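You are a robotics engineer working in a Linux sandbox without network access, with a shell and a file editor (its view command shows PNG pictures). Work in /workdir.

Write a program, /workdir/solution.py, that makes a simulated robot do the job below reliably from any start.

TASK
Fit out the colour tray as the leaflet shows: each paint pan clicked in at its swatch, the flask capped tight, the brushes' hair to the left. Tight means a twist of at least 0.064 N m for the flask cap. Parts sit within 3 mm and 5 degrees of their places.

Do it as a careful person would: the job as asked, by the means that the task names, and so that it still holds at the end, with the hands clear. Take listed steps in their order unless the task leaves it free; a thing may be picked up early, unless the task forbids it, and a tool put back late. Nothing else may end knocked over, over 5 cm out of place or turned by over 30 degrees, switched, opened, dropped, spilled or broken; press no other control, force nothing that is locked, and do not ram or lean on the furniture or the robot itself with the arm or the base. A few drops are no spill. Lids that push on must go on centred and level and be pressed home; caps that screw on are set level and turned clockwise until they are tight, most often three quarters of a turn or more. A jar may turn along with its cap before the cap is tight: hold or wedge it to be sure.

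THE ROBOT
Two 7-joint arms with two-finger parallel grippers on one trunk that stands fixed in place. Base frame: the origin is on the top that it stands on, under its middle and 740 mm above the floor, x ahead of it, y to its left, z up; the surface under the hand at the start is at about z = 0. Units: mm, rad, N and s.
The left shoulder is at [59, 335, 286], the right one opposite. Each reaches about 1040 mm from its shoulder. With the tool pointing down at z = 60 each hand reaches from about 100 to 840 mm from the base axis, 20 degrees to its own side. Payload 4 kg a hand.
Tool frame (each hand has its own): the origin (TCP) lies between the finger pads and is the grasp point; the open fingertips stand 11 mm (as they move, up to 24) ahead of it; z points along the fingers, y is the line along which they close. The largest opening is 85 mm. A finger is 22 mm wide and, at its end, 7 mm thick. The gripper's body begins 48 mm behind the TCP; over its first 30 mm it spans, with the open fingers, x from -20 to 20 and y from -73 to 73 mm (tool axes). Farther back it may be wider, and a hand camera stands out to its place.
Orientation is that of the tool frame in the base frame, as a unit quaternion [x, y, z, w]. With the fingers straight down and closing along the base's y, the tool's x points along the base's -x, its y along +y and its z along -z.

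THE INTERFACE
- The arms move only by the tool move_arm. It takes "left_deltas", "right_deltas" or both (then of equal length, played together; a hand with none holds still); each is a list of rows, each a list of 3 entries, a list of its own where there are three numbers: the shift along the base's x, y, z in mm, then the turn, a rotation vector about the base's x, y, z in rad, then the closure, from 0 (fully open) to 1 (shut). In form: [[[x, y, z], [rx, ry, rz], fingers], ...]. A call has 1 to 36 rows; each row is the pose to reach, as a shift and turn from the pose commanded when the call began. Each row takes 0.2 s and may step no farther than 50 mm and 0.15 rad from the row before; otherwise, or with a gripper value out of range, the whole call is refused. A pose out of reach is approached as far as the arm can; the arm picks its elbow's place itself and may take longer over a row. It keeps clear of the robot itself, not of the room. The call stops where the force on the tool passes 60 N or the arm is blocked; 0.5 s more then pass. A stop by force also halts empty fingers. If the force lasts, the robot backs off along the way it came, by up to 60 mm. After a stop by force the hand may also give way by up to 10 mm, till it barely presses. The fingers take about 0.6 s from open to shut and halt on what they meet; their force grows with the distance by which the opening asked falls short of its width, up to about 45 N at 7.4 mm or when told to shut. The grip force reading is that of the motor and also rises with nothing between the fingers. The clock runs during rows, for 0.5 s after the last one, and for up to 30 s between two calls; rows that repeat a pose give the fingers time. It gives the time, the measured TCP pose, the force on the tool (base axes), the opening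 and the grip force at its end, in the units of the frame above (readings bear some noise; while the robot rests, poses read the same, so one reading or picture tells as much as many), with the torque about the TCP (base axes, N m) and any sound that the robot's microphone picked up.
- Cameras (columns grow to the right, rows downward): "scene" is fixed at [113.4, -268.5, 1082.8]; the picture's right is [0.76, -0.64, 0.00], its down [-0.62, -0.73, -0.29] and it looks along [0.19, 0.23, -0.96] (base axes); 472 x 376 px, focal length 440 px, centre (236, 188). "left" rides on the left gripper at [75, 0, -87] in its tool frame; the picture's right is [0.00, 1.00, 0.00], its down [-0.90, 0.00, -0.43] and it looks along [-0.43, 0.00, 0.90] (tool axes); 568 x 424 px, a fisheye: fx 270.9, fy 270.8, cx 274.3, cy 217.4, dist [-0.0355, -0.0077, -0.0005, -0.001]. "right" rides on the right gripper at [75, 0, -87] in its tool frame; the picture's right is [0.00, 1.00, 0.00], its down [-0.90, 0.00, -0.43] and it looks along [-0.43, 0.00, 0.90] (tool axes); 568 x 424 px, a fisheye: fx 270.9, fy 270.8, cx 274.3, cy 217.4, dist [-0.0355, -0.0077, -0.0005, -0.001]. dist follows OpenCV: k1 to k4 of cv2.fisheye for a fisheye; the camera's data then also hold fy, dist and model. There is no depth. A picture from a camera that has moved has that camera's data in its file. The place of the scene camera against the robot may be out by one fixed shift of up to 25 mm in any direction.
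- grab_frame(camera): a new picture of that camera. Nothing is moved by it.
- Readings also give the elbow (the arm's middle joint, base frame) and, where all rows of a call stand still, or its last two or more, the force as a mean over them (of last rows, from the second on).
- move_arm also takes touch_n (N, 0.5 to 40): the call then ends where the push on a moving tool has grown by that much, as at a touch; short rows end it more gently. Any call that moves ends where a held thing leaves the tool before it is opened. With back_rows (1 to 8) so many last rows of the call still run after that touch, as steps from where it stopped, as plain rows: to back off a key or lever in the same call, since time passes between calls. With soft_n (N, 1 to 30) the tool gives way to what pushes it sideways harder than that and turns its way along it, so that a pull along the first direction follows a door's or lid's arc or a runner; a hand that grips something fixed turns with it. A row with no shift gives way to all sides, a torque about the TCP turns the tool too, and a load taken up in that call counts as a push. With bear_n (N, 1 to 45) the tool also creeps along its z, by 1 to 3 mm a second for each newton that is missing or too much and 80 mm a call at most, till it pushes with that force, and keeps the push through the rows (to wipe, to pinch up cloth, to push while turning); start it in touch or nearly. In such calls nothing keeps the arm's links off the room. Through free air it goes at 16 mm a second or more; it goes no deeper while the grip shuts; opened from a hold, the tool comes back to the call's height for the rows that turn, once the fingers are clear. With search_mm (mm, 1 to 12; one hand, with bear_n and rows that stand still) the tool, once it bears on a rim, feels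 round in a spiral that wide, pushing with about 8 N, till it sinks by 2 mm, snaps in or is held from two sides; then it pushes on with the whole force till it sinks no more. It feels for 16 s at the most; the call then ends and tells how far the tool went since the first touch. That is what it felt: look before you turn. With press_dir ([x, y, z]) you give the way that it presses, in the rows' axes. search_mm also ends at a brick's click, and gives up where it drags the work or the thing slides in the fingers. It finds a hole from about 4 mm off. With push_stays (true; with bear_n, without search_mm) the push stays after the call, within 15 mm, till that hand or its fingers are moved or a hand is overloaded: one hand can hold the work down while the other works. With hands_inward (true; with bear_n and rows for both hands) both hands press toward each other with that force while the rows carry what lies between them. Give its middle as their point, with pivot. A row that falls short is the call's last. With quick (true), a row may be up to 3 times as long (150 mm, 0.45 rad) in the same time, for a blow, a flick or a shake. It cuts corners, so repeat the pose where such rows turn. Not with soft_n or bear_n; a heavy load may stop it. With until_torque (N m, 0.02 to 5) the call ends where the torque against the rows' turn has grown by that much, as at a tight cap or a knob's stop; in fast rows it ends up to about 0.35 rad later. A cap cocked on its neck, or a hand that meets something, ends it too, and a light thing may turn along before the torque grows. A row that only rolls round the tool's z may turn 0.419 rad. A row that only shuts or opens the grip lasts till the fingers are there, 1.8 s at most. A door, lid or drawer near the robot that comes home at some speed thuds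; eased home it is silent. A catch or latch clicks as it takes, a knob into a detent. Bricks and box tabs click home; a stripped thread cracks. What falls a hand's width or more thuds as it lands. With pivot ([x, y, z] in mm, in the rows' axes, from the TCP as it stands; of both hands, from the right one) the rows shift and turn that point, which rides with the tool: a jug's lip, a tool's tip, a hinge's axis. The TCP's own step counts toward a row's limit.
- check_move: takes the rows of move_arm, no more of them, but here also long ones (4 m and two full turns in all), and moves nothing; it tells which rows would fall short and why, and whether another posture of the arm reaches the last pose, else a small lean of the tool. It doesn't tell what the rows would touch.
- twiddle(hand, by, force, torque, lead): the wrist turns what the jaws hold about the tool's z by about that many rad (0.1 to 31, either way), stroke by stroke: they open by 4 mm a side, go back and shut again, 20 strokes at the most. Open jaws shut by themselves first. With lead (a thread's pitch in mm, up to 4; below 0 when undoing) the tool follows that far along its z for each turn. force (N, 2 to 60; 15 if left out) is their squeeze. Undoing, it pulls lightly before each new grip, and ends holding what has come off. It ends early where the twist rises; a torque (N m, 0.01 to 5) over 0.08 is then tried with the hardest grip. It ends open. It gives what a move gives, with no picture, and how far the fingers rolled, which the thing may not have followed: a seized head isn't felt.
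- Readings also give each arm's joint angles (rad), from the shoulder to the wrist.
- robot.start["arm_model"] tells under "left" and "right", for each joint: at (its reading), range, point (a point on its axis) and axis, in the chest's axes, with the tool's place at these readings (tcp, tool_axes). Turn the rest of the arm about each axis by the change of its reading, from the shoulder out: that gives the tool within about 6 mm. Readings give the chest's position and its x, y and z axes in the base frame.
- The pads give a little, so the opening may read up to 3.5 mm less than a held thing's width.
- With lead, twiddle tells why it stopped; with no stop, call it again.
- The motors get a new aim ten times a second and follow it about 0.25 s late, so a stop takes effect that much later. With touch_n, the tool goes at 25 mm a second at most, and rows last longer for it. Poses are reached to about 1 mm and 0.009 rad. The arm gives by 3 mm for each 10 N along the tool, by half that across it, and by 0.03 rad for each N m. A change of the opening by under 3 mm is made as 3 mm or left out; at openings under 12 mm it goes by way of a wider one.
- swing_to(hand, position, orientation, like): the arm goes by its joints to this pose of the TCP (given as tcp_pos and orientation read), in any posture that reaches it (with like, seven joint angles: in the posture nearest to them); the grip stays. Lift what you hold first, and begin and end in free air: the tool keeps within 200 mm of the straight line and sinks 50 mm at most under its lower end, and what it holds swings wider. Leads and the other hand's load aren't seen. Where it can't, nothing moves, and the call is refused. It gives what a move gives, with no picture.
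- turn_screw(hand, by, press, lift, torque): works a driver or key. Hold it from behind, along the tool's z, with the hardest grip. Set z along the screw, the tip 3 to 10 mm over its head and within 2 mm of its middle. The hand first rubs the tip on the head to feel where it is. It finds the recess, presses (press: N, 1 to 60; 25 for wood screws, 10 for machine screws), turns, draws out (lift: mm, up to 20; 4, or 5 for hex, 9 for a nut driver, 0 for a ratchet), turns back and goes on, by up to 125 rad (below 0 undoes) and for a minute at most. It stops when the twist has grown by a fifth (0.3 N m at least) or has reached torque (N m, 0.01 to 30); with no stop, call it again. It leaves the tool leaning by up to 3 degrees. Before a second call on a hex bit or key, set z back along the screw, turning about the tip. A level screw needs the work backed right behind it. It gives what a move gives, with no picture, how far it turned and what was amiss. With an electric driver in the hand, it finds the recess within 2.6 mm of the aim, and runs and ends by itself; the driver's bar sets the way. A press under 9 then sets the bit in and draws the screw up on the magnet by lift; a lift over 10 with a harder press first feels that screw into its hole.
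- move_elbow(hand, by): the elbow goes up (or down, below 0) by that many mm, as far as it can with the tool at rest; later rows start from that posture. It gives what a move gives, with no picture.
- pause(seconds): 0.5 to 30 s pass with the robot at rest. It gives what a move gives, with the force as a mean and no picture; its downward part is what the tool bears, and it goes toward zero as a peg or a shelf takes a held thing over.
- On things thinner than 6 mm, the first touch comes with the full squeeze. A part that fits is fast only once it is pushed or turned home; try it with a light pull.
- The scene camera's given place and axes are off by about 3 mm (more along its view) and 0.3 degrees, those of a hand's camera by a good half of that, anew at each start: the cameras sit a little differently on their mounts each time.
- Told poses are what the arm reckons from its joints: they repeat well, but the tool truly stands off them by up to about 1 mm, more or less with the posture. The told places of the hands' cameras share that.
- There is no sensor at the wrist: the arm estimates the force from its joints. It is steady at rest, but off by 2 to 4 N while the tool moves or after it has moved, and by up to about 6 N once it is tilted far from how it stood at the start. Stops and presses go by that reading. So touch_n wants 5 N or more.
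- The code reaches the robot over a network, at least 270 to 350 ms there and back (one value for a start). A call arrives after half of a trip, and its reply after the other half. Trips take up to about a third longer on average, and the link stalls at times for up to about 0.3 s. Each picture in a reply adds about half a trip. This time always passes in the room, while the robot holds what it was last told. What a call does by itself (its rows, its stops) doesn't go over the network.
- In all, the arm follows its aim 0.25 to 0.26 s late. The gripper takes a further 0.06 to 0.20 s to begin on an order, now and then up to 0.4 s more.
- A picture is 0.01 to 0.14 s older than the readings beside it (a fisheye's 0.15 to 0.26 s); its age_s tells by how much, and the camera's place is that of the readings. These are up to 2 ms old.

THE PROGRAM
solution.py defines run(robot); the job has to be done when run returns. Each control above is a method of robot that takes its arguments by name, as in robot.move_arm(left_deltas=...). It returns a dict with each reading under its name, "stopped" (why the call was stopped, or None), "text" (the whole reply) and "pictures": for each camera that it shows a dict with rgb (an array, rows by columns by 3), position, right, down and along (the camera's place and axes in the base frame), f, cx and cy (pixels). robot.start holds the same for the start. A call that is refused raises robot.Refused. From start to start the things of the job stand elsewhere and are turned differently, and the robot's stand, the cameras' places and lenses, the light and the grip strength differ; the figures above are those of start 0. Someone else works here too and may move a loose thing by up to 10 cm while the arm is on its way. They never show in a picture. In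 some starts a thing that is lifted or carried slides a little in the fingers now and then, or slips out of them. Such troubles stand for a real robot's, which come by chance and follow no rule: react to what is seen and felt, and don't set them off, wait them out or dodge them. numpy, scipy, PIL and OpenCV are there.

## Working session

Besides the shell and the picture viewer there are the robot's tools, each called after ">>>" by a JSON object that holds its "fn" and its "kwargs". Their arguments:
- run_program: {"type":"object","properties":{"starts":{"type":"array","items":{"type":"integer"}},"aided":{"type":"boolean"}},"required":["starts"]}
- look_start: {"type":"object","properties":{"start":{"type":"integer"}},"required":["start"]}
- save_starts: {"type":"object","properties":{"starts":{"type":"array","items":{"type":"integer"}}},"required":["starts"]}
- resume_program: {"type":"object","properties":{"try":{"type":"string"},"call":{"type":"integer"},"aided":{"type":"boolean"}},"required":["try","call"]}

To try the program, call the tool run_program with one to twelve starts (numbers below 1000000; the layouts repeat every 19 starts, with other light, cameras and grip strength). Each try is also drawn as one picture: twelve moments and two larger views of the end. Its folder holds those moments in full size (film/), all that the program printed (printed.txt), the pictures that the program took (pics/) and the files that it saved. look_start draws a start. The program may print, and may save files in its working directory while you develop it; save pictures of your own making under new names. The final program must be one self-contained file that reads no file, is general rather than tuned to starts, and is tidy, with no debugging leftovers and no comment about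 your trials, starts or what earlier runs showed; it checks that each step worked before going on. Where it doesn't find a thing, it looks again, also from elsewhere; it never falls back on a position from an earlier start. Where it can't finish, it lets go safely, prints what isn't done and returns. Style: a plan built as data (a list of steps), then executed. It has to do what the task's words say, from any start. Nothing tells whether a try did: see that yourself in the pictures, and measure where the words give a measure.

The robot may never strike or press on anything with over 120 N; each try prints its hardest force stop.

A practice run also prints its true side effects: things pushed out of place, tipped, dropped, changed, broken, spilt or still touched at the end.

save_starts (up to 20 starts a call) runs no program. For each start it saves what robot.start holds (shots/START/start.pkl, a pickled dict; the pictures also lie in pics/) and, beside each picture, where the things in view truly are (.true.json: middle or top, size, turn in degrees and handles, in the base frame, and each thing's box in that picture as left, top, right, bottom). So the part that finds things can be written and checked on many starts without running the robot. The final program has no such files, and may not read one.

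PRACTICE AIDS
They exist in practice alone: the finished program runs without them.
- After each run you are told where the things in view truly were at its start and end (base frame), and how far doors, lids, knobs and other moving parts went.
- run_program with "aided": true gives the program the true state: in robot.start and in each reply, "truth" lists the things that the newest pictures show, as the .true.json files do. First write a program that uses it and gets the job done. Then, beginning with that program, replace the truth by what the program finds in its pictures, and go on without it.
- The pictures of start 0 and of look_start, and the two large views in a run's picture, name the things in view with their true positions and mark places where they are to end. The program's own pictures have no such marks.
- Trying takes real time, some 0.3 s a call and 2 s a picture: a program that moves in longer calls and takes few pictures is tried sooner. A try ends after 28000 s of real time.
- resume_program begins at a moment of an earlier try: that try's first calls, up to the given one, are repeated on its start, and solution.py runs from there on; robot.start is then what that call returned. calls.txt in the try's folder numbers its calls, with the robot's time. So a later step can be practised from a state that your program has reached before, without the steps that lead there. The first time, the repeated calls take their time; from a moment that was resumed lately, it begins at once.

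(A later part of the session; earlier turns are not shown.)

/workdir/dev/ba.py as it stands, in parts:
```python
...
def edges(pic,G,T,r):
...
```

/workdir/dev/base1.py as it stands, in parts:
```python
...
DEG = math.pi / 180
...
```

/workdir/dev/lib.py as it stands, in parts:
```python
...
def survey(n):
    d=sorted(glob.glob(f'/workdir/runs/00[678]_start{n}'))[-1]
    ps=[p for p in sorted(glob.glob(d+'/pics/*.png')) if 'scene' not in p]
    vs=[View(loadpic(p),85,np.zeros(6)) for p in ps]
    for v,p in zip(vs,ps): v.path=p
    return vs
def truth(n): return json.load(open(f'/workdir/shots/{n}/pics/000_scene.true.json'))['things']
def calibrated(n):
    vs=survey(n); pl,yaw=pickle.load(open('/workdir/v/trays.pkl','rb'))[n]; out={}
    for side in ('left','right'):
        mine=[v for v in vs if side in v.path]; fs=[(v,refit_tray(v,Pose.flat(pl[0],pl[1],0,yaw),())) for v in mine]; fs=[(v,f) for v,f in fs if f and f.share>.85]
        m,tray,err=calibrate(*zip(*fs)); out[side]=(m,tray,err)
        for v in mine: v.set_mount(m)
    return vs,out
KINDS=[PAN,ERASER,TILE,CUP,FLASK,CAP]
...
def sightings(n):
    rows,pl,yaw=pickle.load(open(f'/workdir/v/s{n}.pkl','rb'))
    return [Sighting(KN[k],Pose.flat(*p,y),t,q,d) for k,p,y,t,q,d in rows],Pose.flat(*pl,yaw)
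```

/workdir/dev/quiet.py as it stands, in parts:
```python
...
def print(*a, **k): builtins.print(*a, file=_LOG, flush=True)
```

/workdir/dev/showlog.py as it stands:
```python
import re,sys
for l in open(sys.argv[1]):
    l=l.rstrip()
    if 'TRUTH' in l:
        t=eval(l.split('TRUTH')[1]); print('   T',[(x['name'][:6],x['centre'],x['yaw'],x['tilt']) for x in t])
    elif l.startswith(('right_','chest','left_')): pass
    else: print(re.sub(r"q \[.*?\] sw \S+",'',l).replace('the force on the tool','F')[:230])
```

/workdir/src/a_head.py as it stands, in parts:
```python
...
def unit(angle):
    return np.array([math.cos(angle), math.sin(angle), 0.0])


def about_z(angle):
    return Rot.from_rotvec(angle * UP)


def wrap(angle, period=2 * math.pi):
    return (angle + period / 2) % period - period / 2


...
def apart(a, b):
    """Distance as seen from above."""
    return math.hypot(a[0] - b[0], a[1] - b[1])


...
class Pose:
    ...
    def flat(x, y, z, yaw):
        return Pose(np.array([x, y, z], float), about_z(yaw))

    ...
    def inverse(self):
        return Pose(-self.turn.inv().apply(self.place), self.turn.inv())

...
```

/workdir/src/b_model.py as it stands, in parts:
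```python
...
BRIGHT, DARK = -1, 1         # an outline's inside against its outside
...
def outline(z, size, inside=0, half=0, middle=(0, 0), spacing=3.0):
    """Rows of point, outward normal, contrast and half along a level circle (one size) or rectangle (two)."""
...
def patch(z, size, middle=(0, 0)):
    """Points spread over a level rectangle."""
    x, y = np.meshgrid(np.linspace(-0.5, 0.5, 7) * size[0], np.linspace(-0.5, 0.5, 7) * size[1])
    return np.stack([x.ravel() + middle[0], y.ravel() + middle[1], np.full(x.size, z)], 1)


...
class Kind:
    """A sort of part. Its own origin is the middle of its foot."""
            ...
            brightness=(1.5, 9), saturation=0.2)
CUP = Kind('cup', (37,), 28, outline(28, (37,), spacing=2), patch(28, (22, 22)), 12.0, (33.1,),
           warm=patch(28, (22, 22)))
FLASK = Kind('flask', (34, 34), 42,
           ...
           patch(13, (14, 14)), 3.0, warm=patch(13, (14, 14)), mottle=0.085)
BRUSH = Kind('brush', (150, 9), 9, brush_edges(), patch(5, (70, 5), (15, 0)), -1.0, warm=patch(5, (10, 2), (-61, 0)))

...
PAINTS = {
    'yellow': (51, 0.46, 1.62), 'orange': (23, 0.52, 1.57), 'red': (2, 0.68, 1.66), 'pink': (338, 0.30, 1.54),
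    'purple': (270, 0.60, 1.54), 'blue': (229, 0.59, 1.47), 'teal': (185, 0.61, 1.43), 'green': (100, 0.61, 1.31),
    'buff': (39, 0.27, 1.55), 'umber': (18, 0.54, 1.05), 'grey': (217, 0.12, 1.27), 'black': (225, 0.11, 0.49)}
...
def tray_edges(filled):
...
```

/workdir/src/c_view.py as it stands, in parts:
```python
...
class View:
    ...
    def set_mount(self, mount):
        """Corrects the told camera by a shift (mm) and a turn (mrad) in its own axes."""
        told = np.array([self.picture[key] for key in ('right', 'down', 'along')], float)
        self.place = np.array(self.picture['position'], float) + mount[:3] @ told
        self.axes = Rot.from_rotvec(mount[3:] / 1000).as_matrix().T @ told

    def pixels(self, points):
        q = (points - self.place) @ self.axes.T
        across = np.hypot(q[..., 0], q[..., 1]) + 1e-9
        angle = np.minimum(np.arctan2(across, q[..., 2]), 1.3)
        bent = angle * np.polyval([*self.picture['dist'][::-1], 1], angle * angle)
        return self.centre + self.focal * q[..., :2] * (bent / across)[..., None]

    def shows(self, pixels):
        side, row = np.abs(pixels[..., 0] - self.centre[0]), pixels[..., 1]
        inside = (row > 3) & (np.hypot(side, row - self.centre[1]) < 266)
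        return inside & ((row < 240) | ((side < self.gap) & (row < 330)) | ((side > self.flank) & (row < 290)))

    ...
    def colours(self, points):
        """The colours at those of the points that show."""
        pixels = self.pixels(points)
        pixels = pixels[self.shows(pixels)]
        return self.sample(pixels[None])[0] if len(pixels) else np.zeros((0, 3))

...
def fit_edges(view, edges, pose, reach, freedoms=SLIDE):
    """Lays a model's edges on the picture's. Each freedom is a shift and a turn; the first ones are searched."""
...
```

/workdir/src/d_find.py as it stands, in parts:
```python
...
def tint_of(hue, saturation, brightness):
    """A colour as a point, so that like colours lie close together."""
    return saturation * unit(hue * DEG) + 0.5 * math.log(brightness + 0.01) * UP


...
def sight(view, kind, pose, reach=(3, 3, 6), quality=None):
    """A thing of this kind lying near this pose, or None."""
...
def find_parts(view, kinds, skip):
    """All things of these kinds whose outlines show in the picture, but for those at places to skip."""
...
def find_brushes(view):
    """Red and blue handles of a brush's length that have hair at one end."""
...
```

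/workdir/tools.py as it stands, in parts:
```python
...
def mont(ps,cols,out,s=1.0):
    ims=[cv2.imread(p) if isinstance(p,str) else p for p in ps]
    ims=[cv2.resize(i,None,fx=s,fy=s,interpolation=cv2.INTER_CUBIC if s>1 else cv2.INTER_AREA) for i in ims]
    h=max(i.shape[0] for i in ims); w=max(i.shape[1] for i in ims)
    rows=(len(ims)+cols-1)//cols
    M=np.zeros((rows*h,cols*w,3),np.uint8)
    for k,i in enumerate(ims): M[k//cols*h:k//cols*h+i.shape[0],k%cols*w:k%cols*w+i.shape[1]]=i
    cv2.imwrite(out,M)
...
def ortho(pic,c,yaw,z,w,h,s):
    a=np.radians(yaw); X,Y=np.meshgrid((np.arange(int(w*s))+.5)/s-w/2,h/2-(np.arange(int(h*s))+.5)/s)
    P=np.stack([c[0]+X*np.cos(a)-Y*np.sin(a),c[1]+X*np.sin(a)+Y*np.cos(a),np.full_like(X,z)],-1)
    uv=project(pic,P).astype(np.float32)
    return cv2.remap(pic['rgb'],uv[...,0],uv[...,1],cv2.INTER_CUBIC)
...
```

```bash
cd /workdir; python -c "
from tools import *
d='runs/011_start0/pics/'
mont([d+x+'.png' for x in ('063_left','066_left','150_right','173_right')],2,'v/a.png')
"; python dev/showlog.py runs/011_start0/log.txt | tail -42 | cut -c1-200
```

```text
 232.3 right [ 271.  -159.9  130. ] -> [ 270.6 -159.3  129.5] w 55.9 F [ 1.2 -0.1 -1.1] 
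 233.5 right [ 270.6 -159.3  150. ] -> [ 270.4 -160.   150.7] w 56.2 F [-0.1 -1.1 -2. ] 
 236.7 right [ 451. -264.  110.] -> [ 451.5 -265.4  110.6] w 53.3 F [ 0.2 -0.8 -1. ] 
 238.2 right [ 451. -264.   37.] -> [ 450.8 -264.7   37.5] w 53.3 F [ 0.  -0.6 -0.6] 
 239.4 right [ 451. -264.   37.] -> [ 451.3 -264.2   36.7] w 53.3 F [-0.2 -0.7 -0.7] 
 240.7 right [ 451. -264.   37.] -> [ 451.3 -264.5   36.7] w 53.3 F [ 0.  -1.8 -0.3] 
 241.9 right [ 451. -264.   37.] -> [ 450.6 -263.4   37.6] w 53.3 F [-0.5 -0.8 -0.1] 
 243.9 right [ 451. -264.   37.] -> [ 450.6 -263.5   37.7] w 35.1 F [-0.5 -0.6  0.2] 
 245.4 right [ 451. -264.  130.] -> [ 450.7 -263.1  130.6] w 35.1 F [-0.7 -0.5 -1.2] 
   T [('colour', [329.0, -64.0, 17.0], -89.0, 0), ('brass ', [451.0, -262.0, 107.0], -45.0, 0), ('brass ', [146.0, -268.0, 14.0], -165.0, 0)]
 249.2 right [ 391.1 -184.9  130. ] -> [ 391.2 -183.8  130.5] w 35.1 F [ 0.7 -0.8 -0.6] 
 250.4 right [ 391.1 -184.9   64. ] -> [ 390.5 -183.9   63.9] w 35.1 F [ 0.5 -0.9 -0.6] 
 251.6 right [ 391.1 -184.9   58. ] -> [ 390.9 -184.1   58.3] w 35.1 F [ 0.  -1.2 -0.8] 
 252.9 right [ 391.1 -184.9   58. ] -> [ 391.7 -185.    58.4] w 35.1 F [-0.4 -0.2 -0.5] 
 254.1 right [ 391.1 -184.9   58. ] -> [ 390.2 -184.8   57.9] w 35.1 F [-0.2 -0.5 -1.7] 
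 255.3 right [ 391.1 -184.9   58. ] -> [ 391.8 -184.8   57.6] w 35.1 F [-0.8 -0.6 -1.2] 
   T [('colour', [329.0, -64.0, 17.0], -89.0, 0), ('brass ', [392.0, -184.0, 34.0], -134.0, 0), ('brass ', [146.0, -268.0, 14.0], -165.0, 0)]
 273.7 right [ 391.1 -184.9   58. ] -> [ 390.1 -186.3   51. ] w 34.8 F [2.2 0.4 5.5]   ['the right tool went since the first touch: [-1.3, -0.9, -0.9]']
   T [('colour', [328.0, -64.0, 17.0], -89.0, 0), ('brass ', [390.0, -185.0, 28.0], -132.0, 0), ('brass ', [146.0, -268.0, 14.0], -165.0, 0)]
 276.1 right [ 391.1 -184.9   58. ] -> [ 389.7 -186.4   51. ] w 44.0 F [ 0.6 -0.6 -1. ] 
 277.6 right [ 389.7 -186.4  130. ] -> [ 387.6 -187.1  127. ] w 44.0 F [-1.4 -0.4 -1.6] 
 278.9 right [ 387.6 -187.1  150. ] -> [ 388.2 -187.9  149.8] w 44.0 F [ 0.7 -1.  -1.2] 
 280.9 right [ 259. -341.  110.] -> [ 259.4 -340.9  109.5] w 54.0 F [ 0.3 -0.2 -0.6] 
 282.2 right [ 259. -341.   45.] -> [ 260.2 -341.3  105.8] w 54.0 F [-0.4 -0.3 -0.4]   ['right hand out of reach, approached as far as the arm can: row 1 (row 1: joint 4 at its end (1 is at the should
 283.9 right [ 259. -341.   45.] -> [ 260.2 -340.9  102.5] w 54.0 F [-0.2 -0.5  0.3]   ['right hand out of reach, approached as far as the arm can: row 1 (row 1: joint 4 at its end (1 is at the should
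 285.4 right [ 259. -341.   45.] -> [ 259.9 -341.4  100.2] w 54.0 F [ 0.3 -1.1 -0.4]   ['right hand out of reach, approached as far as the arm can: row 1 (row 1: joint 4 at its end (1 is at the should
 287.0 right [ 259. -341.   45.] -> [ 261.1 -341.3   97.5] w 54.0 F [-0.7 -0.7 -0.4]   ['right hand out of reach, approached as far as the arm can: row 1 (row 1: joint 4 at its end (1 is at the should
 289.1 right [ 261.1 -341.3   97.5] -> [ 261.1 -341.3   97.5] w 25.9 F [-0.7 -0.7 -0.5] 
 290.1 right [ 259. -341.  130.] -> [ 258.6 -340.7  130.2] w 25.9 F [-0.2 -1.5 -1.1] 
   T [('colour', [328.0, -64.0, 17.0], -89.0, 0), ('square', [259.0, -341.0, 26.0], -76.0, 0)]
 293.3 right [ 389.1 -124.9  130. ] -> [ 389.3 -124.   130. ] w 25.9 F [-0.3 -1.7 -0.3] 
 294.5 right [ 389.1 -124.9   72. ] -> [ 388.9 -124.6   72.5] w 25.9 F [ 0.8 -0.7  0.5] 
 295.7 right [ 389.1 -124.9   66. ] -> [ 388.6 -124.5   66.3] w 25.9 F [0. 0. 0.] 
 297.0 right [ 389.1 -124.9   66. ] -> [ 389.6 -125.2   65.8] w 25.9 F [ 0.5 -0.8 -0.7] 
 298.2 right [ 389.1 -124.9   66. ] -> [ 388.8 -124.4   66. ] w 25.9 F [ 0.4 -0.7 -1. ] 
 299.5 right [ 389.1 -124.9   66. ] -> [ 389.5 -125.4   65.9] w 25.9 F [-0.6 -1.5  0. ] 
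   T [('colour', [328.0, -64.0, 17.0], -89.0, 0), ('square', [259.0, -341.0, 26.0], -76.0, 0)]
 313.7 right [ 389.1 -124.9   66. ] -> [ 387.9 -128.4   37.3] w 25.9 F [ 0.2 -1.  -0.1]  stopped in row 4 (right hand): it sank and bears again, or is held from two sides; the commanded pose is now th
   T [('colour', [328.0, -64.0, 17.0], -89.0, 0), ('square', [259.0, -341.0, 26.0], -76.0, 0)]
 317.8 right [ 387.9 -128.4   37.3] -> [ 388.  -128.1   36.2] w 41.1 F [ 0.2 -0.3 -2.2] 
 319.4 right [ 388.  -128.1  130. ] -> [ 387.8 -128.1  131.1] w 43.3 F [-0.3 -1.4 -1.6] 
   T [('colour', [327.0, -65.0, 17.0], -89.0, 0), ('square', [259.0, -341.0, 26.0], -76.0, 0), ('brass ', [388.0, -186.0, 28.0], -132.0, 0), ('brass ', [146.0, -268.0, 14.0], -165.0, 0), ('putty ', [1
```

View /workdir/v/a.png

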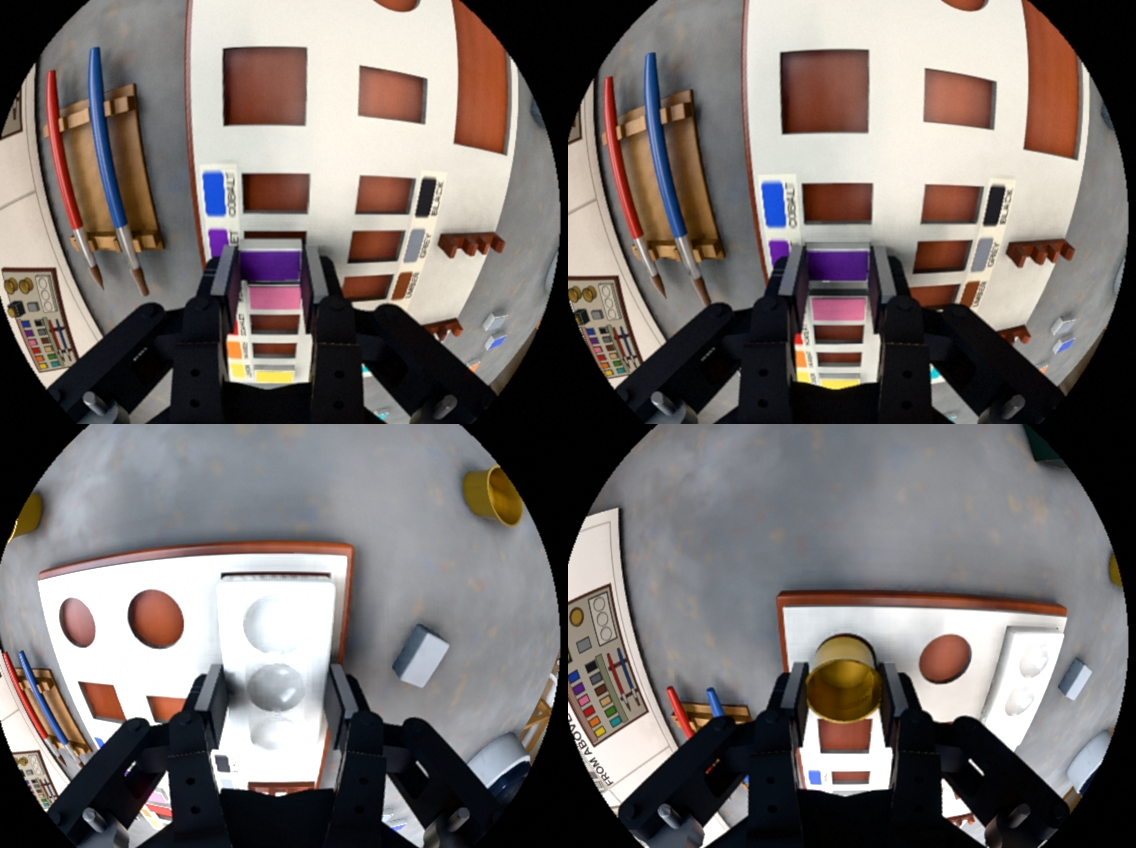

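```bash
cd /workdir; cat > dev/t10.py <<'E'
exec(open('dev/lib.py').read())
cv2.setNumThreads(1)
C={}
for n in range(19):
    vs,cal=calibrated(n); C[n]={s:cal[s][0] for s in cal}
pickle.dump(C,open('v/mounts.pkl','wb'))
for n in C: print(n,C[n]['left'],C[n]['right'])
E
timeout 500 python dev/t10.py
cat >> dev/lib.py <<'E'

def views_of(n):
    vs=survey(n); m=pickle.load(open('/workdir/v/mounts.pkl','rb'))[n]
    for v in vs: v.set_mount(m['left' if 'left' in v.path else 'right'])
    pl,yaw=pickle.load(open('/workdir/v/trays.pkl','rb'))[n]
    return vs,Pose.flat(pl[0],pl[1],0,yaw)
E
cat > dev/t11.py <<'E'
exec(open('dev/lib.py').read())
cv2.setNumThreads(1)
V={n:views_of(n)[0] for n in range(19)}
models={'ring37':outline(28,(37,),spacing=2)}
for top in (36,37):
  for foot in (31,32,33):
    models[f'sil{top}/{foot}']=np.vstack([outline(28,(top,),0,FAR,spacing=2),outline(.3,(foot,),0,NEAR,spacing=2)])
models['sil+rim']=np.vstack([outline(28,(36.5,),0,FAR,spacing=2),outline(.3,(32,),0,NEAR,spacing=2),outline(28,(35,),0,NEAR,spacing=4)])
for name,e in models.items():
    errs=[];sh=[]
    for n in range(19):
        for t in truth(n):
            if 'cup' not in t['name']: continue
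            for v in V[n]:
                p=Pose.flat(t['centre'][0]+1,t['centre'][1]-1,0,0)
                if np.linalg.norm(v.place-p.place)>450: continue
                f=fit_edges(v,e,p,np.array([4.,4.]),SLIDE[:2])
                if f.seen>.9: errs.append(apart(f.pose.place,t['centre'])); sh.append(f.share)
    print(name,len(errs),np.percentile(errs,[50,75,90,97]),np.percentile(sh,[3,10,50]))
E
timeout 500 python dev/t11.py
```

```text
0 [ 3.49 -0.69  2.3  -1.85  1.26 -0.1 ] [-0.2   1.74 -1.78 -3.97  0.79 -1.36]
1 [ 0.53  0.45 -0.5   4.09  1.16  0.58] [ 1.36  0.86 -1.19  0.43  0.63  0.01]
2 [-0.55 -0.77  0.36 -4.12  3.16 -1.99] [ 1.83  1.06  0.71  2.47  2.25 -0.1 ]
3 [ 2.05 -0.29 -0.05  2.41 -2.84  4.89] [ 0.89 -0.46  0.61 -1.35  0.01 -1.91]
4 [-0.01 -0.47  3.18  4.22  1.33 -2.48] [ 1.07  3.1  -0.15 -0.86  1.53 -1.8 ]
5 [ 2.71  1.39  1.54 -2.24 -3.07  1.19] [ 1.63 -1.34  2.03 -2.25 -0.93  2.  ]
6 [ 0.72  2.74 -2.77 -3.72 -1.89  0.12] [ 0.31 -1.98  3.73 -1.62  0.63 -0.55]
7 [ 2.98  2.79 -2.12  1.09 -0.9  -0.42] [-0.09  2.9  -1.37 -0.67 -1.62  6.09]
8 [ 1.16  0.24 -1.89  2.05 -1.79 -2.05] [ 1.61  1.8  -1.23  0.12 -5.73 -1.87]
9 [ 2.48  0.82  3.28  4.6  -0.64  4.87] [-3.26  1.28 -0.32 -3.01 -0.72 -3.16]
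10 [-0.8   1.4  -0.68 -0.75 -0.76 -5.16] [ 0.57  0.58  4.2  -2.52 -4.4   0.64]
11 [ 0.78  1.98 -2.07  2.19  0.74 -0.74] [ 1.46  0.11 -1.47  1.44  3.75  3.09]
12 [ 0.39  0.39  2.15 -1.74  0.7   0.58] [0.81 1.04 0.36 2.54 2.39 3.76]
13 [ 0.48  1.15  0.03  0.73 -1.28  2.95] [ 0.56  1.27  4.28 -3.79  2.45  0.72]
14 [ 2.   -0.49  0.92 -1.37 -1.63  0.67] [ 0.78  1.73 -0.66  0.14  2.81  1.32]
15 [ 1.07  0.89 -1.44 -1.61 -4.73  3.95] [ 1.18  0.59 -0.98 -3.06 -3.57  0.62]
16 [-0.08  0.01 -2.41 -2.06 -2.02  3.78] [-0.86  1.32  0.62 -3.96  2.19 -0.1 ]
17 [ 1.5   2.65 -2.    1.72 -1.92 -0.46] [ 0.45  0.85  2.66 -4.69  1.53  1.44]
18 [ 0.82  0.83  0.13 -2.17 -1.06  0.  ] [ 1.67  2.29 -2.03  0.95  3.05  0.97]
ring37 107 [1.57 2.27 3.01 3.7 ] [0.52 0.57 0.72]
sil36/31 109 [1.6  2.39 3.11 3.56] [0.47 0.57 0.74]
sil36/32 109 [1.61 2.28 3.07 3.48] [0.48 0.55 0.72]
sil36/33 109 [1.6  2.34 3.1  4.05] [0.45 0.52 0.69]
sil37/31 108 [1.79 2.62 3.39 3.67] [0.47 0.53 0.72]
sil37/32 108 [1.85 2.46 3.26 3.97] [0.47 0.52 0.68]
sil37/33 108 [1.96 2.57 3.35 4.11] [0.43 0.49 0.61]
sil+rim 108 [1.76 2.4  3.14 3.5 ] [0.49 0.56 0.68]
```

```bash
cd /workdir; cat > dev/t12.py <<'E'
exec(open('dev/lib.py').read())
cv2.setNumThreads(1)
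e=np.vstack([outline(28,(36,),0,FAR,spacing=2),outline(.3,(32,),0,NEAR,spacing=2)])
tiles=[];rows=[]
for n in range(19):
    vs=views_of(n)[0]
    for t in truth(n):
        if 'cup' not in t['name']: continue
        for v in vs:
            p=Pose.flat(t['centre'][0],t['centre'][1],0,0); d=np.linalg.norm(v.place-p.place)
            if d>450: continue
            f=fit_edges(v,e,p,np.array([4.,4.]),SLIDE[:2])
            if f.seen<.9: continue
            u=p.place-v.place; u[2]=0; off=np.linalg.norm(u); u/=off; er=f.pose.place-p.place
            rows.append((off,er@u,np.cross(u,er)[2],er[0],er[1],(Rot.from_euler('z',-t['yaw'],degrees=True).apply(er))[0],(Rot.from_euler('z',-t['yaw'],degrees=True).apply(er))[1]))
            if len(rows)%9==0:
                c=v.pixels(p.place+14*UP).astype(int); im=cv2.resize(cv2.getRectSubPix(v.picture['rgb'],(48,48),(float(c[0]),float(c[1]))),None,fx=5,fy=5,interpolation=cv2.INTER_CUBIC)[:,:,::-1].copy()
                for q in v.pixels(f.pose.at(np.vstack([outline(28,(36,),spacing=6),outline(.3,(32,),spacing=6)])[:,:3])): cv2.circle(im,tuple(np.rint((q-c+23.5+.5)*5-.5).astype(int).tolist()),1,(0,0,255),-1)
                tiles.append(im)
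rows=np.array(rows); print(rows.mean(0),rows.std(0)); mont(tiles[:12],4,'v/a.png')
E
timeout 500 python dev/t12.py
```

```text
[161.83  -0.21  -0.37  -0.78  -0.1    0.03  -0.45] [86.6   1.66  1.16  1.4   1.3   1.43  1.43]
```

View /workdir/v/a.png

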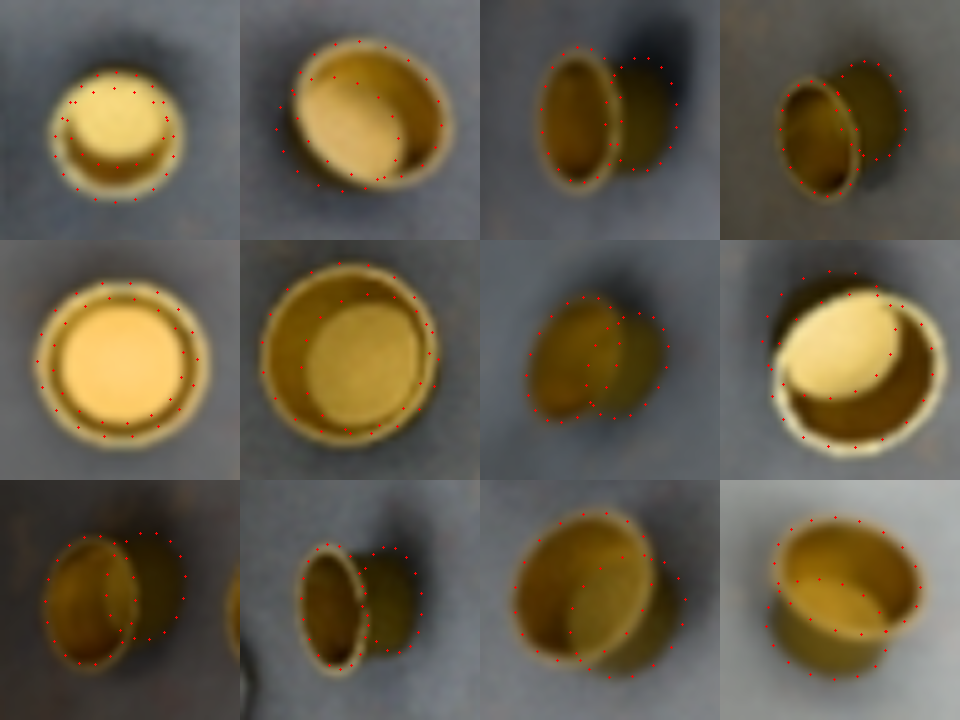

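```bash
cd /workdir; cat > dev/t11.py <<'E'
exec(open('dev/lib.py').read())
cv2.setNumThreads(1)
V={n:views_of(n)[0] for n in range(19)}
models={}
for o in (37,38):
  for i in (32,33,34):
   for sg in (0,BRIGHT):
    models[f'{o}/{i}/{sg}']=np.vstack([outline(28,(o,),sg,spacing=2),outline(28,(i,),DARK,spacing=2)])
for name,e in models.items():
    errs=[];sh=[]
    for n in range(19):
        for t in truth(n):
            if 'cup' not in t['name']: continue
            for v in V[n]:
                p=Pose.flat(t['centre'][0]+2,t['centre'][1]-2,0,0)
                if np.linalg.norm(v.place-p.place)>450: continue
                f=fit_edges(v,e,p,np.array([5.,5.]),SLIDE[:2])
                if f.seen>.9: errs.append(apart(f.pose.place,t['centre'])); sh.append(f.share)
    print(name,len(errs),np.percentile(errs,[50,75,90,97]),np.percentile(sh,[3,10,50]))
E
timeout 500 python dev/t11.py
```

```text
37/32/0 110 [0.88 1.31 1.81 2.25] [0.51 0.55 0.61]
37/32/-1 109 [0.84 1.43 1.83 2.19] [0.37 0.49 0.72]
37/33/0 109 [0.92 1.46 2.12 2.36] [0.49 0.53 0.64]
37/33/-1 108 [0.8  1.43 1.83 2.07] [0.49 0.52 0.66]
37/34/0 109 [1.02 1.68 2.44 3.4 ] [0.44 0.52 0.63]
37/34/-1 109 [0.88 1.42 1.84 2.32] [0.45 0.5  0.6 ]
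38/32/0 108 [0.9  1.4  1.77 2.07] [0.52 0.55 0.63]
38/32/-1 108 [0.98 1.43 1.78 2.09] [0.41 0.56 0.84]
38/33/0 108 [0.79 1.32 1.93 2.14] [0.51 0.53 0.62]
38/33/-1 108 [0.88 1.45 1.68 2.02] [0.53 0.59 0.85]
38/34/0 108 [0.81 1.44 2.01 2.5 ] [0.46 0.5  0.6 ]
38/34/-1 109 [0.88 1.43 1.76 2.15] [0.51 0.55 0.79]
```

```bash
cd /workdir; python - <<'E'
import re
s=open('src/b_model.py').read()
s=s.replace("""CUP = Kind('cup', (37,), 28, outline(28, (37,), spacing=2), patch(28, (22, 22)), 12.0, (33.1,),
           warm=patch(28, (22, 22)))""","""CUP = Kind('cup', (37.5,), 28, np.vstack([outline(28, (37.8,), BRIGHT, spacing=2), outline(28, (33,), DARK, spacing=2)]),
           patch(28, (22, 22)), 12.0, (33.1,), warm=patch(28, (22, 22)))""")
s=s.replace("warm=patch(5, (10, 2), (-61, 0)))","warm=patch(5, (6, 2), (-58, 0)))")
open('src/b_model.py','w').write(s)
E
cat > dev/t2.py <<'E'
exec(open('dev/lib.py').read())
cv2.setNumThreads(1)
for n in map(int,sys.argv[1:]):
    vs,tray=views_of(n); t0=time.process_time(); rows=[]
    for i,v in enumerate(vs):
        for s in find_parts(v,KINDS,lambda p:(abs(tray.inverse().at(p)[:2])<[160,100]).all() or not(-70<p[0]<640))+find_brushes(v): rows.append((s.kind.name,s.pose.place,s.pose.yaw,s.tint,s.quality,s.distance))
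    pickle.dump((rows,tray.place,tray.yaw),open(f'v/s{n}.pkl','wb'))
    print(n,len(rows),len(vs),'%.2fs'%((time.process_time()-t0)/len(vs)),end=' | ')
E
(timeout 550 python dev/t2.py 0 1 2 3 4 5 6 7 8 9 & timeout 550 python dev/t2.py 10 11 12 13 14 15 16 17 18; wait)
cat > dev/t13.py <<'E'
exec(open('dev/lib.py').read())
cv2.setNumThreads(1)
out={}
for n in range(19):
    vs,tray=views_of(n); S,_=sightings(n); kept=[]; rows=[]
    for one in sorted(S,key=lambda s:s.distance):
        if any(o.kind is one.kind and apart(o.pose.place,one.pose.place)<5 and (one.kind is not BRUSH or abs(wrap(o.pose.yaw-one.pose.yaw))<1) for o in kept): continue
        kept.append(one)
        W=[v for v in vs if np.linalg.norm(v.place-one.pose.place)<480 and v.shows(v.pixels(one.pose.at(one.kind.edges[:,:3]))).mean()>.95]
        A=[sight(v,one.kind,one.pose) for v in W]
        A=[a for a in A if a and apart(a.pose.place,one.pose.place)<3.5]
        q=max(s.quality for s in S if s.kind is one.kind and apart(s.pose.place,one.pose.place)<5)
        rows.append((one.kind.name,one.pose.place,one.pose.yaw,one.tint,q,[a.quality for a in A],len(W),[a.tint for a in A]))
    out[n]=rows
pickle.dump(out,open('v/w.pkl','wb'))
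E
time timeout 300 python dev/t13.py
cat > dev/t14.py <<'E'
exec(open('dev/lib.py').read())
out=pickle.load(open('v/w.pkl','rb'))
for n,rows in out.items():
    T=truth(n); L=[]
    for k,cnt in (('eraser',1),('tile',1),('cup',2),('flask',1),('cap',1),('brush',2),('pan',12)):
        R=[(r[4]*(len(r[5])+.5)/(max(r[6],len(r[5]))+1)+.3*np.mean(r[5] or [0]),r) for r in rows if r[0]==k]; R.sort(key=lambda x:-x[0])
        if k=='pan': L.append('pan '+' '.join('%d/%d'%(s*100,100*min(np.linalg.norm(r[3]-tint_of(*c)) for c in PAINTS.values())) for s,r in R[10:14])); continue
        L.append(k[:3]+' '+' '.join('%d%s'%(s*100,'*' if any(k in t['name'] and apart(t['centre'],r[1])<7 for t in T) else '(%d,%d)'%tuple(r[1][:2]) if s>.6 else '') for s,r in R[:cnt+2]))
    print(n,' | '.join(L))
E
python dev/t14.py
```

```text
10 98 10 0.57s | 11 105 10 0.61s | 12 146 12 0.62s | 13 98 10 0.58s | 14 116 10 0.57s | 15 110 10 0.56s | 16 110 10 0.56s | 17 113 10 0.57s | 18 97 10 0.59s | 0 107 10 0.62s | 1 96 10 0.59s | 2 112 12 0.53s | 3 102 10 0.57s | 4 112 10 0.61s | 5 121 10 0.60s | 6 102 10 0.57s | 7 98 10 0.52s | 8 126 10 0.65s | 9 92 10 0.56s | 0 era 99* 60(464,-438) 43 | til 90* | cup 109* 105* 39 27 | fla 92* | cap 113(191,-343) 70(450,-264) 59 | bru 52* 9* | pan 83/4 64/2 48/43 47/25
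1 era 101* 67(207,182) 61(208,188) | til 95* | cup 102* 93* 41 36 | fla 82* | cap 104(107,-223) 69(481,-150) 43 | bru 52* 46* | pan 86/2 85/0 65/17 43/23
2 era 99* 43 34 | til 103* 60(598,114) 29 | cup 113* 109* 31 23 | fla 97* 36 | cap 114(119,-157) 58 42 | bru 45* | pan 68/14 60/1 58/7 50/12
3 era 105* 42 37 | til 95* | cup 109* 105* 35 | fla 90* | cap 107(151,-243) 60(220,-234) 54 | bru 48* 47* | pan 88/2 81/4 57/13 55/26
4 era 104* 43 38 | til 93* | cup 105* 101* 33 29 | fla 82* | cap 111(217,-399) 73(488,-262) 59 | bru 83* 71* 67(482,-182) | pan 87/1 84/3 53/36 45/10
5 era 107* 83(100,178) 58 | til 105* 33 | cup 105* 97* 38 38 | fla 96* 38 | cap 111(184,-388) 70(-9,275) 66(411,-355) | bru 77* 69* 42* | pan 87/2 86/9 59/15 48/26
6 era 106* 74(72,-222) 38 | til 102* | cup 104* 103* 28 | fla 89* | cap 106(147,-300) 67(222,385) 61(246,567) | bru 65* 49* 5 | pan 91/8 84/9 63/13 61/22
7 era 105* 39 13 | til 103* | cup 110* 31 28 27 | fla 97* | cap 116(183,-306) 71(387,-263) 45 | bru 73* 60* | pan 75/4 72/3 41/25 40/12
8 era 101* 48 40 | til 95* | cup 110* 109* 34 32 | fla 89* | cap 106(105,-230) 62(308,267) 59 | bru 64* 51* | pan 90/6 84/1 71/12 39/25
9 era 109* | til 92* | cup 110* 95* 9 5 | fla 90* | cap 116(223,-288) 73(378,-334) 47 | bru 12* 9* | pan 90/5 86/9 56/31 47/14
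10 era 96* 52 46 | til  | cup 98* 96* 34 10 | fla 81* | cap 112(160,-342) 68(488,-344) 68(297,267) | bru 57* 52* | pan 55/2 42/4 40/16 29/27
11 era 101* 30 5 | til 98* 57 | cup 114* 110* 52 41 | fla 87* | cap 103(273,-443) 63(349,-170) 59 | bru 56* 39* | pan 86/2 85/2 48/12 46/17
12 era 108* 56 52 | til 93* | cup 111* 102* 42 39 | fla 87* 37 | cap 108(20,-231) 63(301,-319) 49 | bru 72* 72* | pan 88/4 82/5 57/6 51/17
13 era 106* 52 49 | til 105* | cup 111* 108* 34 24 | fla 82* | cap 97(221,-220) 56 39 | bru 72* 70* | pan 89/5 88/11 64/13 35/31
14 era 106* 41 37 | til 40* | cup 111* 110* 37 30 | fla 91* | cap 116(247,-331) 74(424,-286) 67(343,-347) | bru 67* | pan 83/2 73/4 67/2 61/17
15 era 98* 61(319,101) 36 | til 97* | cup 97* 97* 34 29 | fla 84* | cap 114(206,-339) 49 47 | bru 58* 52* | pan 91/1 55/2 46/15 44/15
16 era 104* 41 6 | til 107* | cup 103* 100* 34 30 | fla 81* | cap 117(210,-327) 50 43 | bru 74* 55* | pan 82/1 74/5 58/11 52/26
17 era 106* 39 | til 111* 35 | cup 104* 41* 32 32 | fla 87* | cap 116(214,-276) 59 53 | bru 86* 70* | pan 89/4 89/2 42/16 37/20
18 era 110* 58 45 | til 98* | cup 104* 100* 43 30 | fla 84* | cap 109(216,-429) 53 50 | bru 39* | pan 86/2 85/2 53/10 46/27
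real	0m25.569s
user	0m25.450s
sys	0m0.207s
```

```bash
cd /workdir; cat > dev/t15.py <<'E'
exec(open('dev/lib.py').read())
cv2.setNumThreads(1)
tiles=[]
for n in (0,2,9,14,18,4):
    vs,tray=views_of(n)
    t=[t for t in truth(n) if 'brush' in t['name']]
    c=(np.array(t[0]['centre'])+t[1]['centre'])/2
    W=sorted([v for v in vs if v.shows(v.pixels(c+np.array([[0,75,0],[0,-75,0]]))).all()],key=lambda v:np.linalg.norm(v.place-c))[:2]
    for v in W:
        im=ortho(v.picture,c,t[0]['yaw'],16,190,80,2.5)[:,:,::-1].copy(); tiles.append(im)
        out=[]
        for b in t:
            for d in (0,math.pi):
                p=Pose.flat(*b['centre'][:2],11.5,b['yaw']*DEG+d); f=fit_edges(v,BRUSH.edges,p,np.array([3,3,1.]))
                w=v.colours(f.pose.at(BRUSH.warm)); out.append('%.2f %s'%(f.share,np.round(hsv(np.median(w,0)/v.grey),2)))
        print(n,int(np.linalg.norm(v.place-c)),out)
mont(tiles,2,'v/a.png')
E
timeout 200 python dev/t15.py
```

```text
0 365 ['0.63 [34.23  0.08  0.56]', '0.48 [358.99   0.38   1.02]', '0.78 [25.89  0.44  0.66]', '0.57 [216.65   0.64   1.11]']
0 382 ['0.78 [22.76  0.27  1.09]', '0.65 [2.37 0.61 1.79]', '0.61 [20.02  0.22  1.27]', '0.41 [219.41   0.57   1.74]']
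2 366 ['0.76 [25.33  0.5   0.57]', '0.46 [2.68 0.71 1.02]', '0.69 [21.2   0.39  0.74]', '0.52 [219.98   0.51   1.02]']
2 369 ['0.73 [nan nan nan]', '0.66 [1.61 0.48 1.31]', '0.43 [24.78  0.13  1.02]', '0.43 [219.08   0.43   1.04]']
9 365 ['0.65 [30.87  0.14  0.41]', '0.50 [nan nan nan]', '0.74 [24.12  0.36  0.65]', '0.35 [218.58   0.42   0.98]']
9 369 ['0.89 [16.97  0.21  1.18]', '0.76 [2.91 0.63 1.81]', '0.69 [20.1   0.21  1.22]', '0.46 [219.49   0.56   1.73]']
14 366 ['0.65 [35.83  0.12  0.55]', '0.57 [2.53 0.22 0.77]', '0.74 [27.27  0.5   0.63]', '0.43 [217.26   0.5    1.18]']
14 380 ['0.89 [23.67  0.29  1.11]', '0.65 [2.89 0.61 1.85]', '0.69 [19.09  0.25  1.22]', '0.52 [219.52   0.57   1.75]']
18 369 ['0.78 [24.52  0.14  0.83]', '0.52 [2.1  0.35 0.95]', '0.59 [24.94  0.12  0.91]', '0.43 [219.32   0.46   1.13]']
18 384 ['0.78 [19.58  0.22  1.19]', '0.54 [3.91 0.66 1.73]', '0.57 [19.67  0.21  1.31]', '0.52 [220.6    0.57   1.64]']
4 362 ['0.83 [27.02  0.34  1.  ]', '0.52 [1.98 0.59 1.62]', '0.63 [22.98  0.28  1.17]', '0.46 [220.38   0.53   1.7 ]']
4 372 ['0.68 [17.71  0.15  0.79]', '0.52 [nan nan nan]', '0.65 [25.75  0.47  0.63]', '0.43 [216.31   0.73   0.8 ]']
numpy/_core/fromnumeric.py:3860: RuntimeWarning: Mean of empty slice.
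  return _methods._mean(a, axis=axis, dtype=dtype,
numpy/_core/_methods.py:136: RuntimeWarning: invalid value encountered in divide
  ret = um.true_divide(
```

View /workdir/v/a.png

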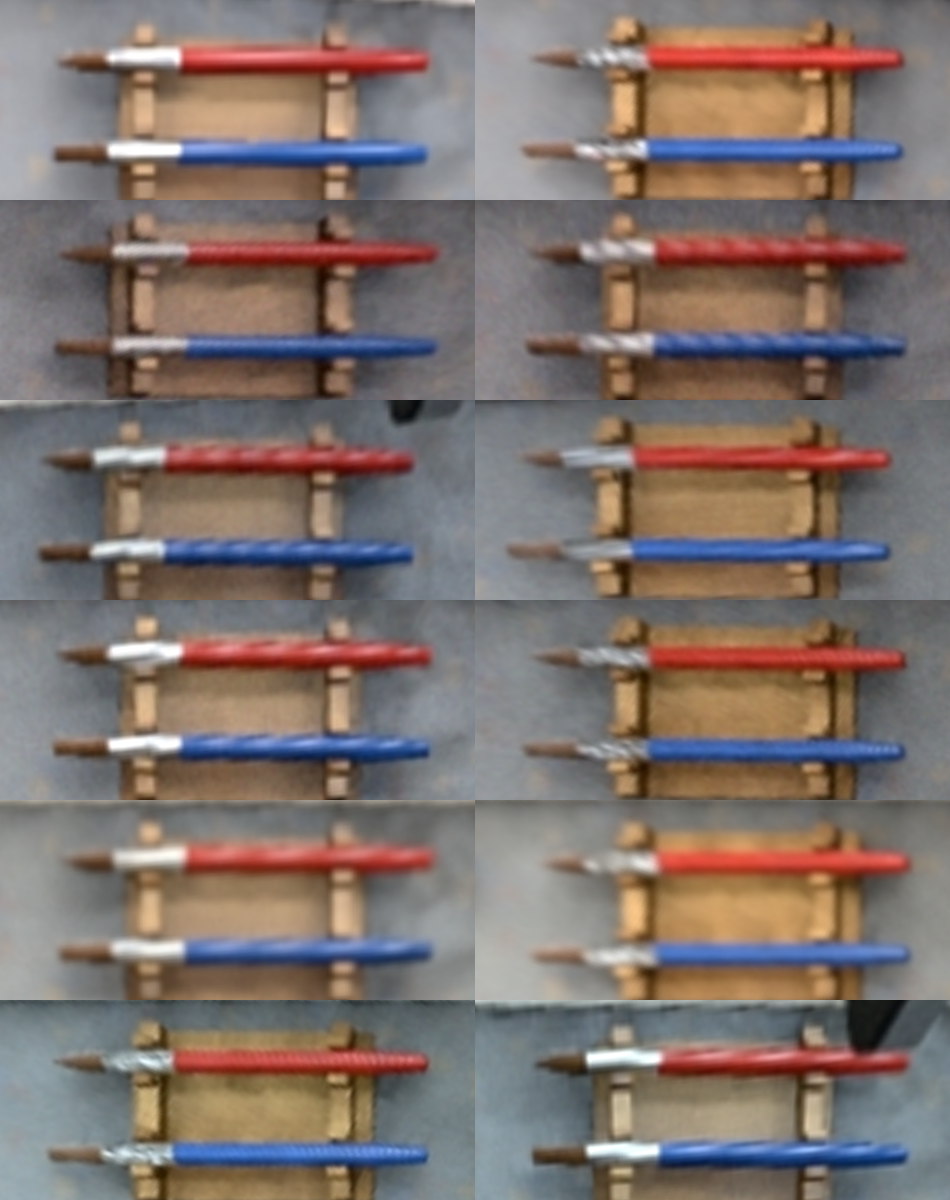

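```bash
cd /workdir; cat > dev/t16.py <<'E'
exec(open('dev/lib.py').read())
DOWN=Rot.from_quat([0,1,0,0]); pic=dict(survey(0)[0].picture)
def pose(side,az,r,z,psi,lean):
    sg=1 if side=='left' else -1; a=-sg*az*DEG; ps=sg*psi*DEG
    return Pose(np.array([60,330*sg,z])+r*unit(a),about_z(a+ps)*DOWN*Rot.from_rotvec([0,lean*DEG,0]))
V=survey(0)[0]
def setv(P):
    V.place=P.at([75,0,-87]); V.axes=P.turn.apply([[0,1,0],[-.902,0,-.431],[-.431,0,.902]]); return V
G=np.array([(x,y,10) for x in range(-30,581,20) for y in range(-500,561,20) if min(math.hypot(x-60,y-330),math.hypot(x-60,y+330),math.hypot(x,y))>75],float)
offs=np.array([[28,0,0],[-28,0,0],[0,28,0],[0,-28,0]])
def cover(side,*c):
    v=setv(pose(side,*c)); ok=v.shows(v.pixels(G[:,None]+offs)).all(1)&(np.linalg.norm(G-v.place,axis=1)<470)
    for b in ((60,330,50),(60,-330,50),(0,0,35)):   # things in the way
        d=G[:,:2]-v.place[:2]; t=np.clip(((np.array(b[:2])-v.place[:2])*d).sum(1)/(d*d).sum(1),0,1)
        ok&=np.linalg.norm(v.place[:2]+t[:,None]*d-b[:2],axis=1)>b[2]
    return ok
def safe(side,*c):
    P=pose(side,*c); sg=1 if side=='left' else -1; w=P.at([0,0,-309.5]); d=np.linalg.norm(w-[60,330*sg,286])
    H=P.at([[0,0,20],[0,73,-60],[0,-73,-60],[100,0,-90],[0,0,-309]])
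    return 290<d<650 and math.hypot(w[0]-60,w[1]-330*sg)>130 and (H[:,0]<445+H[:,2]/1.73).all() and (H[:,1]*sg<425).all() and (H[:,1]*sg>-20).all() and (np.hypot(H[:,0],H[:,1])>95).all()
first=[(5,390,240,35,5),(10,250,190,35,25),(70,260,190,35,25),(40,420,240,35,0),(70,350,200,100,10)]
cnt=sum(cover(s,*c).astype(int) for s in ('left','right') for c in first)
def show(cnt):
    M={(int(g[0]),int(g[1])):c for g,c in zip(G,cnt)}
    for x in range(570,-31,-40): print('%4d '%x+''.join(str(min(M[(x,y)],9)) if (x,y) in M else ' ' for y in range(560,-501,-20)))
show(cnt); print([safe('left',*c) for c in first])
C=[c for c in itertools.product(range(-10,91,10),range(180,441,30),(190,240),(35,70,105,140,180,220,255,290,325),(-10,0,10,25)) if safe('left',*c)]
cov={c:cover('left',*c).astype(int)+cover('right',*c) for c in C}; print(len(C))
val=lambda k:np.array([0,1,1.6,1.7,1.7])[np.minimum(k,4)].sum()
for lim,ch in ((6,[]),):
    cnt=0*cnt
    for i in range(lim):
        c=max([c for c in C if c[3]<=180],key=lambda c:val(cnt+cov[c])); cnt=cnt+cov[c]; ch.append(c)
    for it in range(2):
      for i in range(lim):
        rest=cnt-cov[ch[i]]; ch[i]=max([c for c in C if c[3]<=180],key=lambda c:val(rest+cov[c])); cnt=rest+cov[ch[i]]
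    print(ch,(cnt==0).mean(),(cnt==1).mean()); show(cnt)
pickle.dump((G,C,cov),open('v/cov.pkl','wb'))
E
timeout 500 python dev/t16.py
```

```text
 570 000011111111111100111122223444322221111001111111111110
 530 000000111111111111111122224444422221111111111111111000
 490 000000001122221111112222233666332222211111122221100000
 450 000000011222222233222333456666654333222332222222110000
 410 000011111222222444443333366666663333344444222222111110
 370 111111112233444544433333556666655333334445444332211111
 330 111111113344555655434444545545545444434556555443311111
 290 111111123345556555554444555565555444455555655543321111
 250 111111222355555654444455656666656554444456555553222111
 210 122212233344555555433345667666766543334555555443332212
 170 112223333344433333343444455565554444343333334443333322
 130 11112333333  4433333334445554555444333333344  33333321
  90 111111111      443444444445444544444444344      111111
  50 11111111        3444444333     3334444443        11111
  10 001111110      3334333443       3443334333      011111
 -30 0000011001111233233333332       2333333323321111001100
[np.True_, np.True_, np.True_, np.True_, np.False_]
4022
[(0, 330, 240, 35, -10), (10, 360, 240, 180, 0), (-10, 180, 190, 140, -10), (20, 270, 190, 70, 25), (-10, 240, 240, 35, 0), (90, 180, 240, 105, -10)] 0.001935483870967742 0.017419354838709676
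 570 112222222222222223222222333343333222222322222222222222
 530 222333222222222333333323355545553323333333222222222333
 490 223333322222233333333333655545556333333333332222223333
 450 222333333223333333333344666444666443333333333322333333
 410 344444444333333433333355665444566553333334333333444444
 370 434444444443334444334555454444454555433444433344444444
 330 223333334444554444434554444444444455434444455444433333
 290 222333333344456655543443333444333344345556654443333333
 250 233333333444444555444434333343333434444555444444333333
 210 222333334443335555333444444444444444333555533344433333
 170 222233333433455544334444334444433444433445554334333332
 130 11222333323  4333333444443334333444443333334  32333322
  90 122333333      333333333443323344333333333      333333
  50 22223333        3333333333     3333333333        33332
  10 222233432      2223333333       3333333222      234332
 -30 0012332211111222222333221       1223332222221111122332
```

```bash
cd /workdir; cat > dev/t17.py <<'E'
src=open('dev/t16.py').read(); exec(src[:src.index('show(cnt); print')])
G,C,cov=pickle.load(open('v/cov.pkl','rb'))
trays=[Pose.flat(p[0],p[1],0,y) for p,y in pickle.load(open('v/trays.pkl','rb')).values()]
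E=tray_edges(())[::6,:3]; TP=np.array([t.at(E) for t in trays])
C=[c for c in C if c[1]>=240 and c[3]<=180]
def ts(side,c):
    v=setv(pose(side,*c)); return ((v.shows(v.pixels(TP))&(np.linalg.norm(TP-v.place,axis=2)<520)).mean(1)>.6).astype(int)
T={c:np.concatenate([ts('left',c),ts('right',c)]) for c in C}
W=np.array([0,1,1.6,1.7,1.7]); WT=np.array([0,20,30,32])
val=lambda k,t:W[np.minimum(k,4)].sum()+WT[np.minimum(t,3)].sum()*.5
ch=[]
def tot(ch): return sum((cov[c] for c in ch),0*cov[C[0]]),sum((T[c] for c in ch),0*T[C[0]])
for lim in (5,6):
    while len(ch)<lim: k,t=tot(ch); ch.append(max(C,key=lambda c:val(k+cov[c],t+T[c])))
    for it in range(3):
        for i in range(lim):
            k,t=tot(ch[:i]+ch[i+1:]); ch[i]=max(C,key=lambda c:val(k+cov[c],t+T[c]))
    k,t=tot(ch); print(ch,(k==0).mean(),(k==1).mean(),t,[T[c].mean().round(2) for c in ch]); show(k)
E
timeout 500 python dev/t17.py
```

```text
[(-10, 240, 240, 35, 0), (10, 300, 240, 180, 10), (40, 300, 190, 70, 25), (-10, 240, 240, 70, -10), (50, 300, 190, 105, 0)] 0.012258064516129033 0.04258064516129032 [3 3 3 3 2 3 3 3 3 2 2 3 2 3 3 3 3 3 3 3 3 2 3 3 3 3 3 3 4 3 3 3 3 3 3 3 4 3] [np.float64(0.16), np.float64(0.87), np.float64(0.89), np.float64(0.0), np.float64(1.0)]
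 570 111112222222222223111112233444332211111322222222222211
 530 111223222222222333222322224444422223222333222222222322
 490 222233322222233333323444323343323444323333332222223332
 450 222233333223333334334444454444454444433433333322333332
 410 333333333333333344444444455444554444444443333333333333
 370 333333333333334444445654564444465456544444433333333333
 330 112222222333344455556666655565556666655554443333222222
 290 111222222233334444544566656666656665445444433332222222
 250 122222222333333334344334444666444433443433333333222222
 210 222222222333333334333333344444443333333433333333222222
 170 112222333333224424333333333444333333333424422333333222
 130 12222333333  3232333333333334333333333332323  33333322
  90 122222334      322333333333323333333333223      433222
  50 12222222        2222222223     3222222222        22222
  10 112222220      2222222222       2222222222      022222
 -30 0011121000012222222222211       1122222222222100001211
[(-10, 240, 240, 35, 0), (10, 300, 240, 180, 10), (50, 330, 190, 105, 25), (-10, 240, 240, 70, -10), (50, 300, 190, 105, 0), (-10, 240, 240, 105, -10)] 0.01096774193548387 0.02 [3 3 3 3 2 3 3 3 3 2 2 3 2 3 3 3 3 3 3 3 3 2 3 3 3 3 3 3 3 3 3 3 3 2 2 3 3 3] [np.float64(0.16), np.float64(0.87), np.float64(0.79), np.float64(0.0), np.float64(1.0), np.float64(0.0)]
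 570 222223333332222223111223333444333322111322222233333322
 530 222334333333322333233433334444433334332333223333333433
 490 333344433333333334433444434343434444334433333333334443
 450 333344444334443445434444444444444444434544344433444443
 410 444444444444444455444444465444564444444554444444444444
 370 444444444444446554445545565444565545544455644444444444
 330 123333333444466654445566665565566665544456664444333333
 290 222333333344456654434566656666656665434456654443333333
 250 233333333444455545433334444666444433334545554444333333
 210 333333333444445544333223344444443322333445544444333333
 170 223333333333334434333223333444333322333434433333333333
 130 23332333333  3232233333333334333333333322323  33333323
  90 122222234      432234333333323333333432234      432222
  50 12222222        3333333333     3333333333        22222
  10 112222221      3333332333       3332333333      122222
 -30 0011121000011122222222222       2222222222211100001211
```

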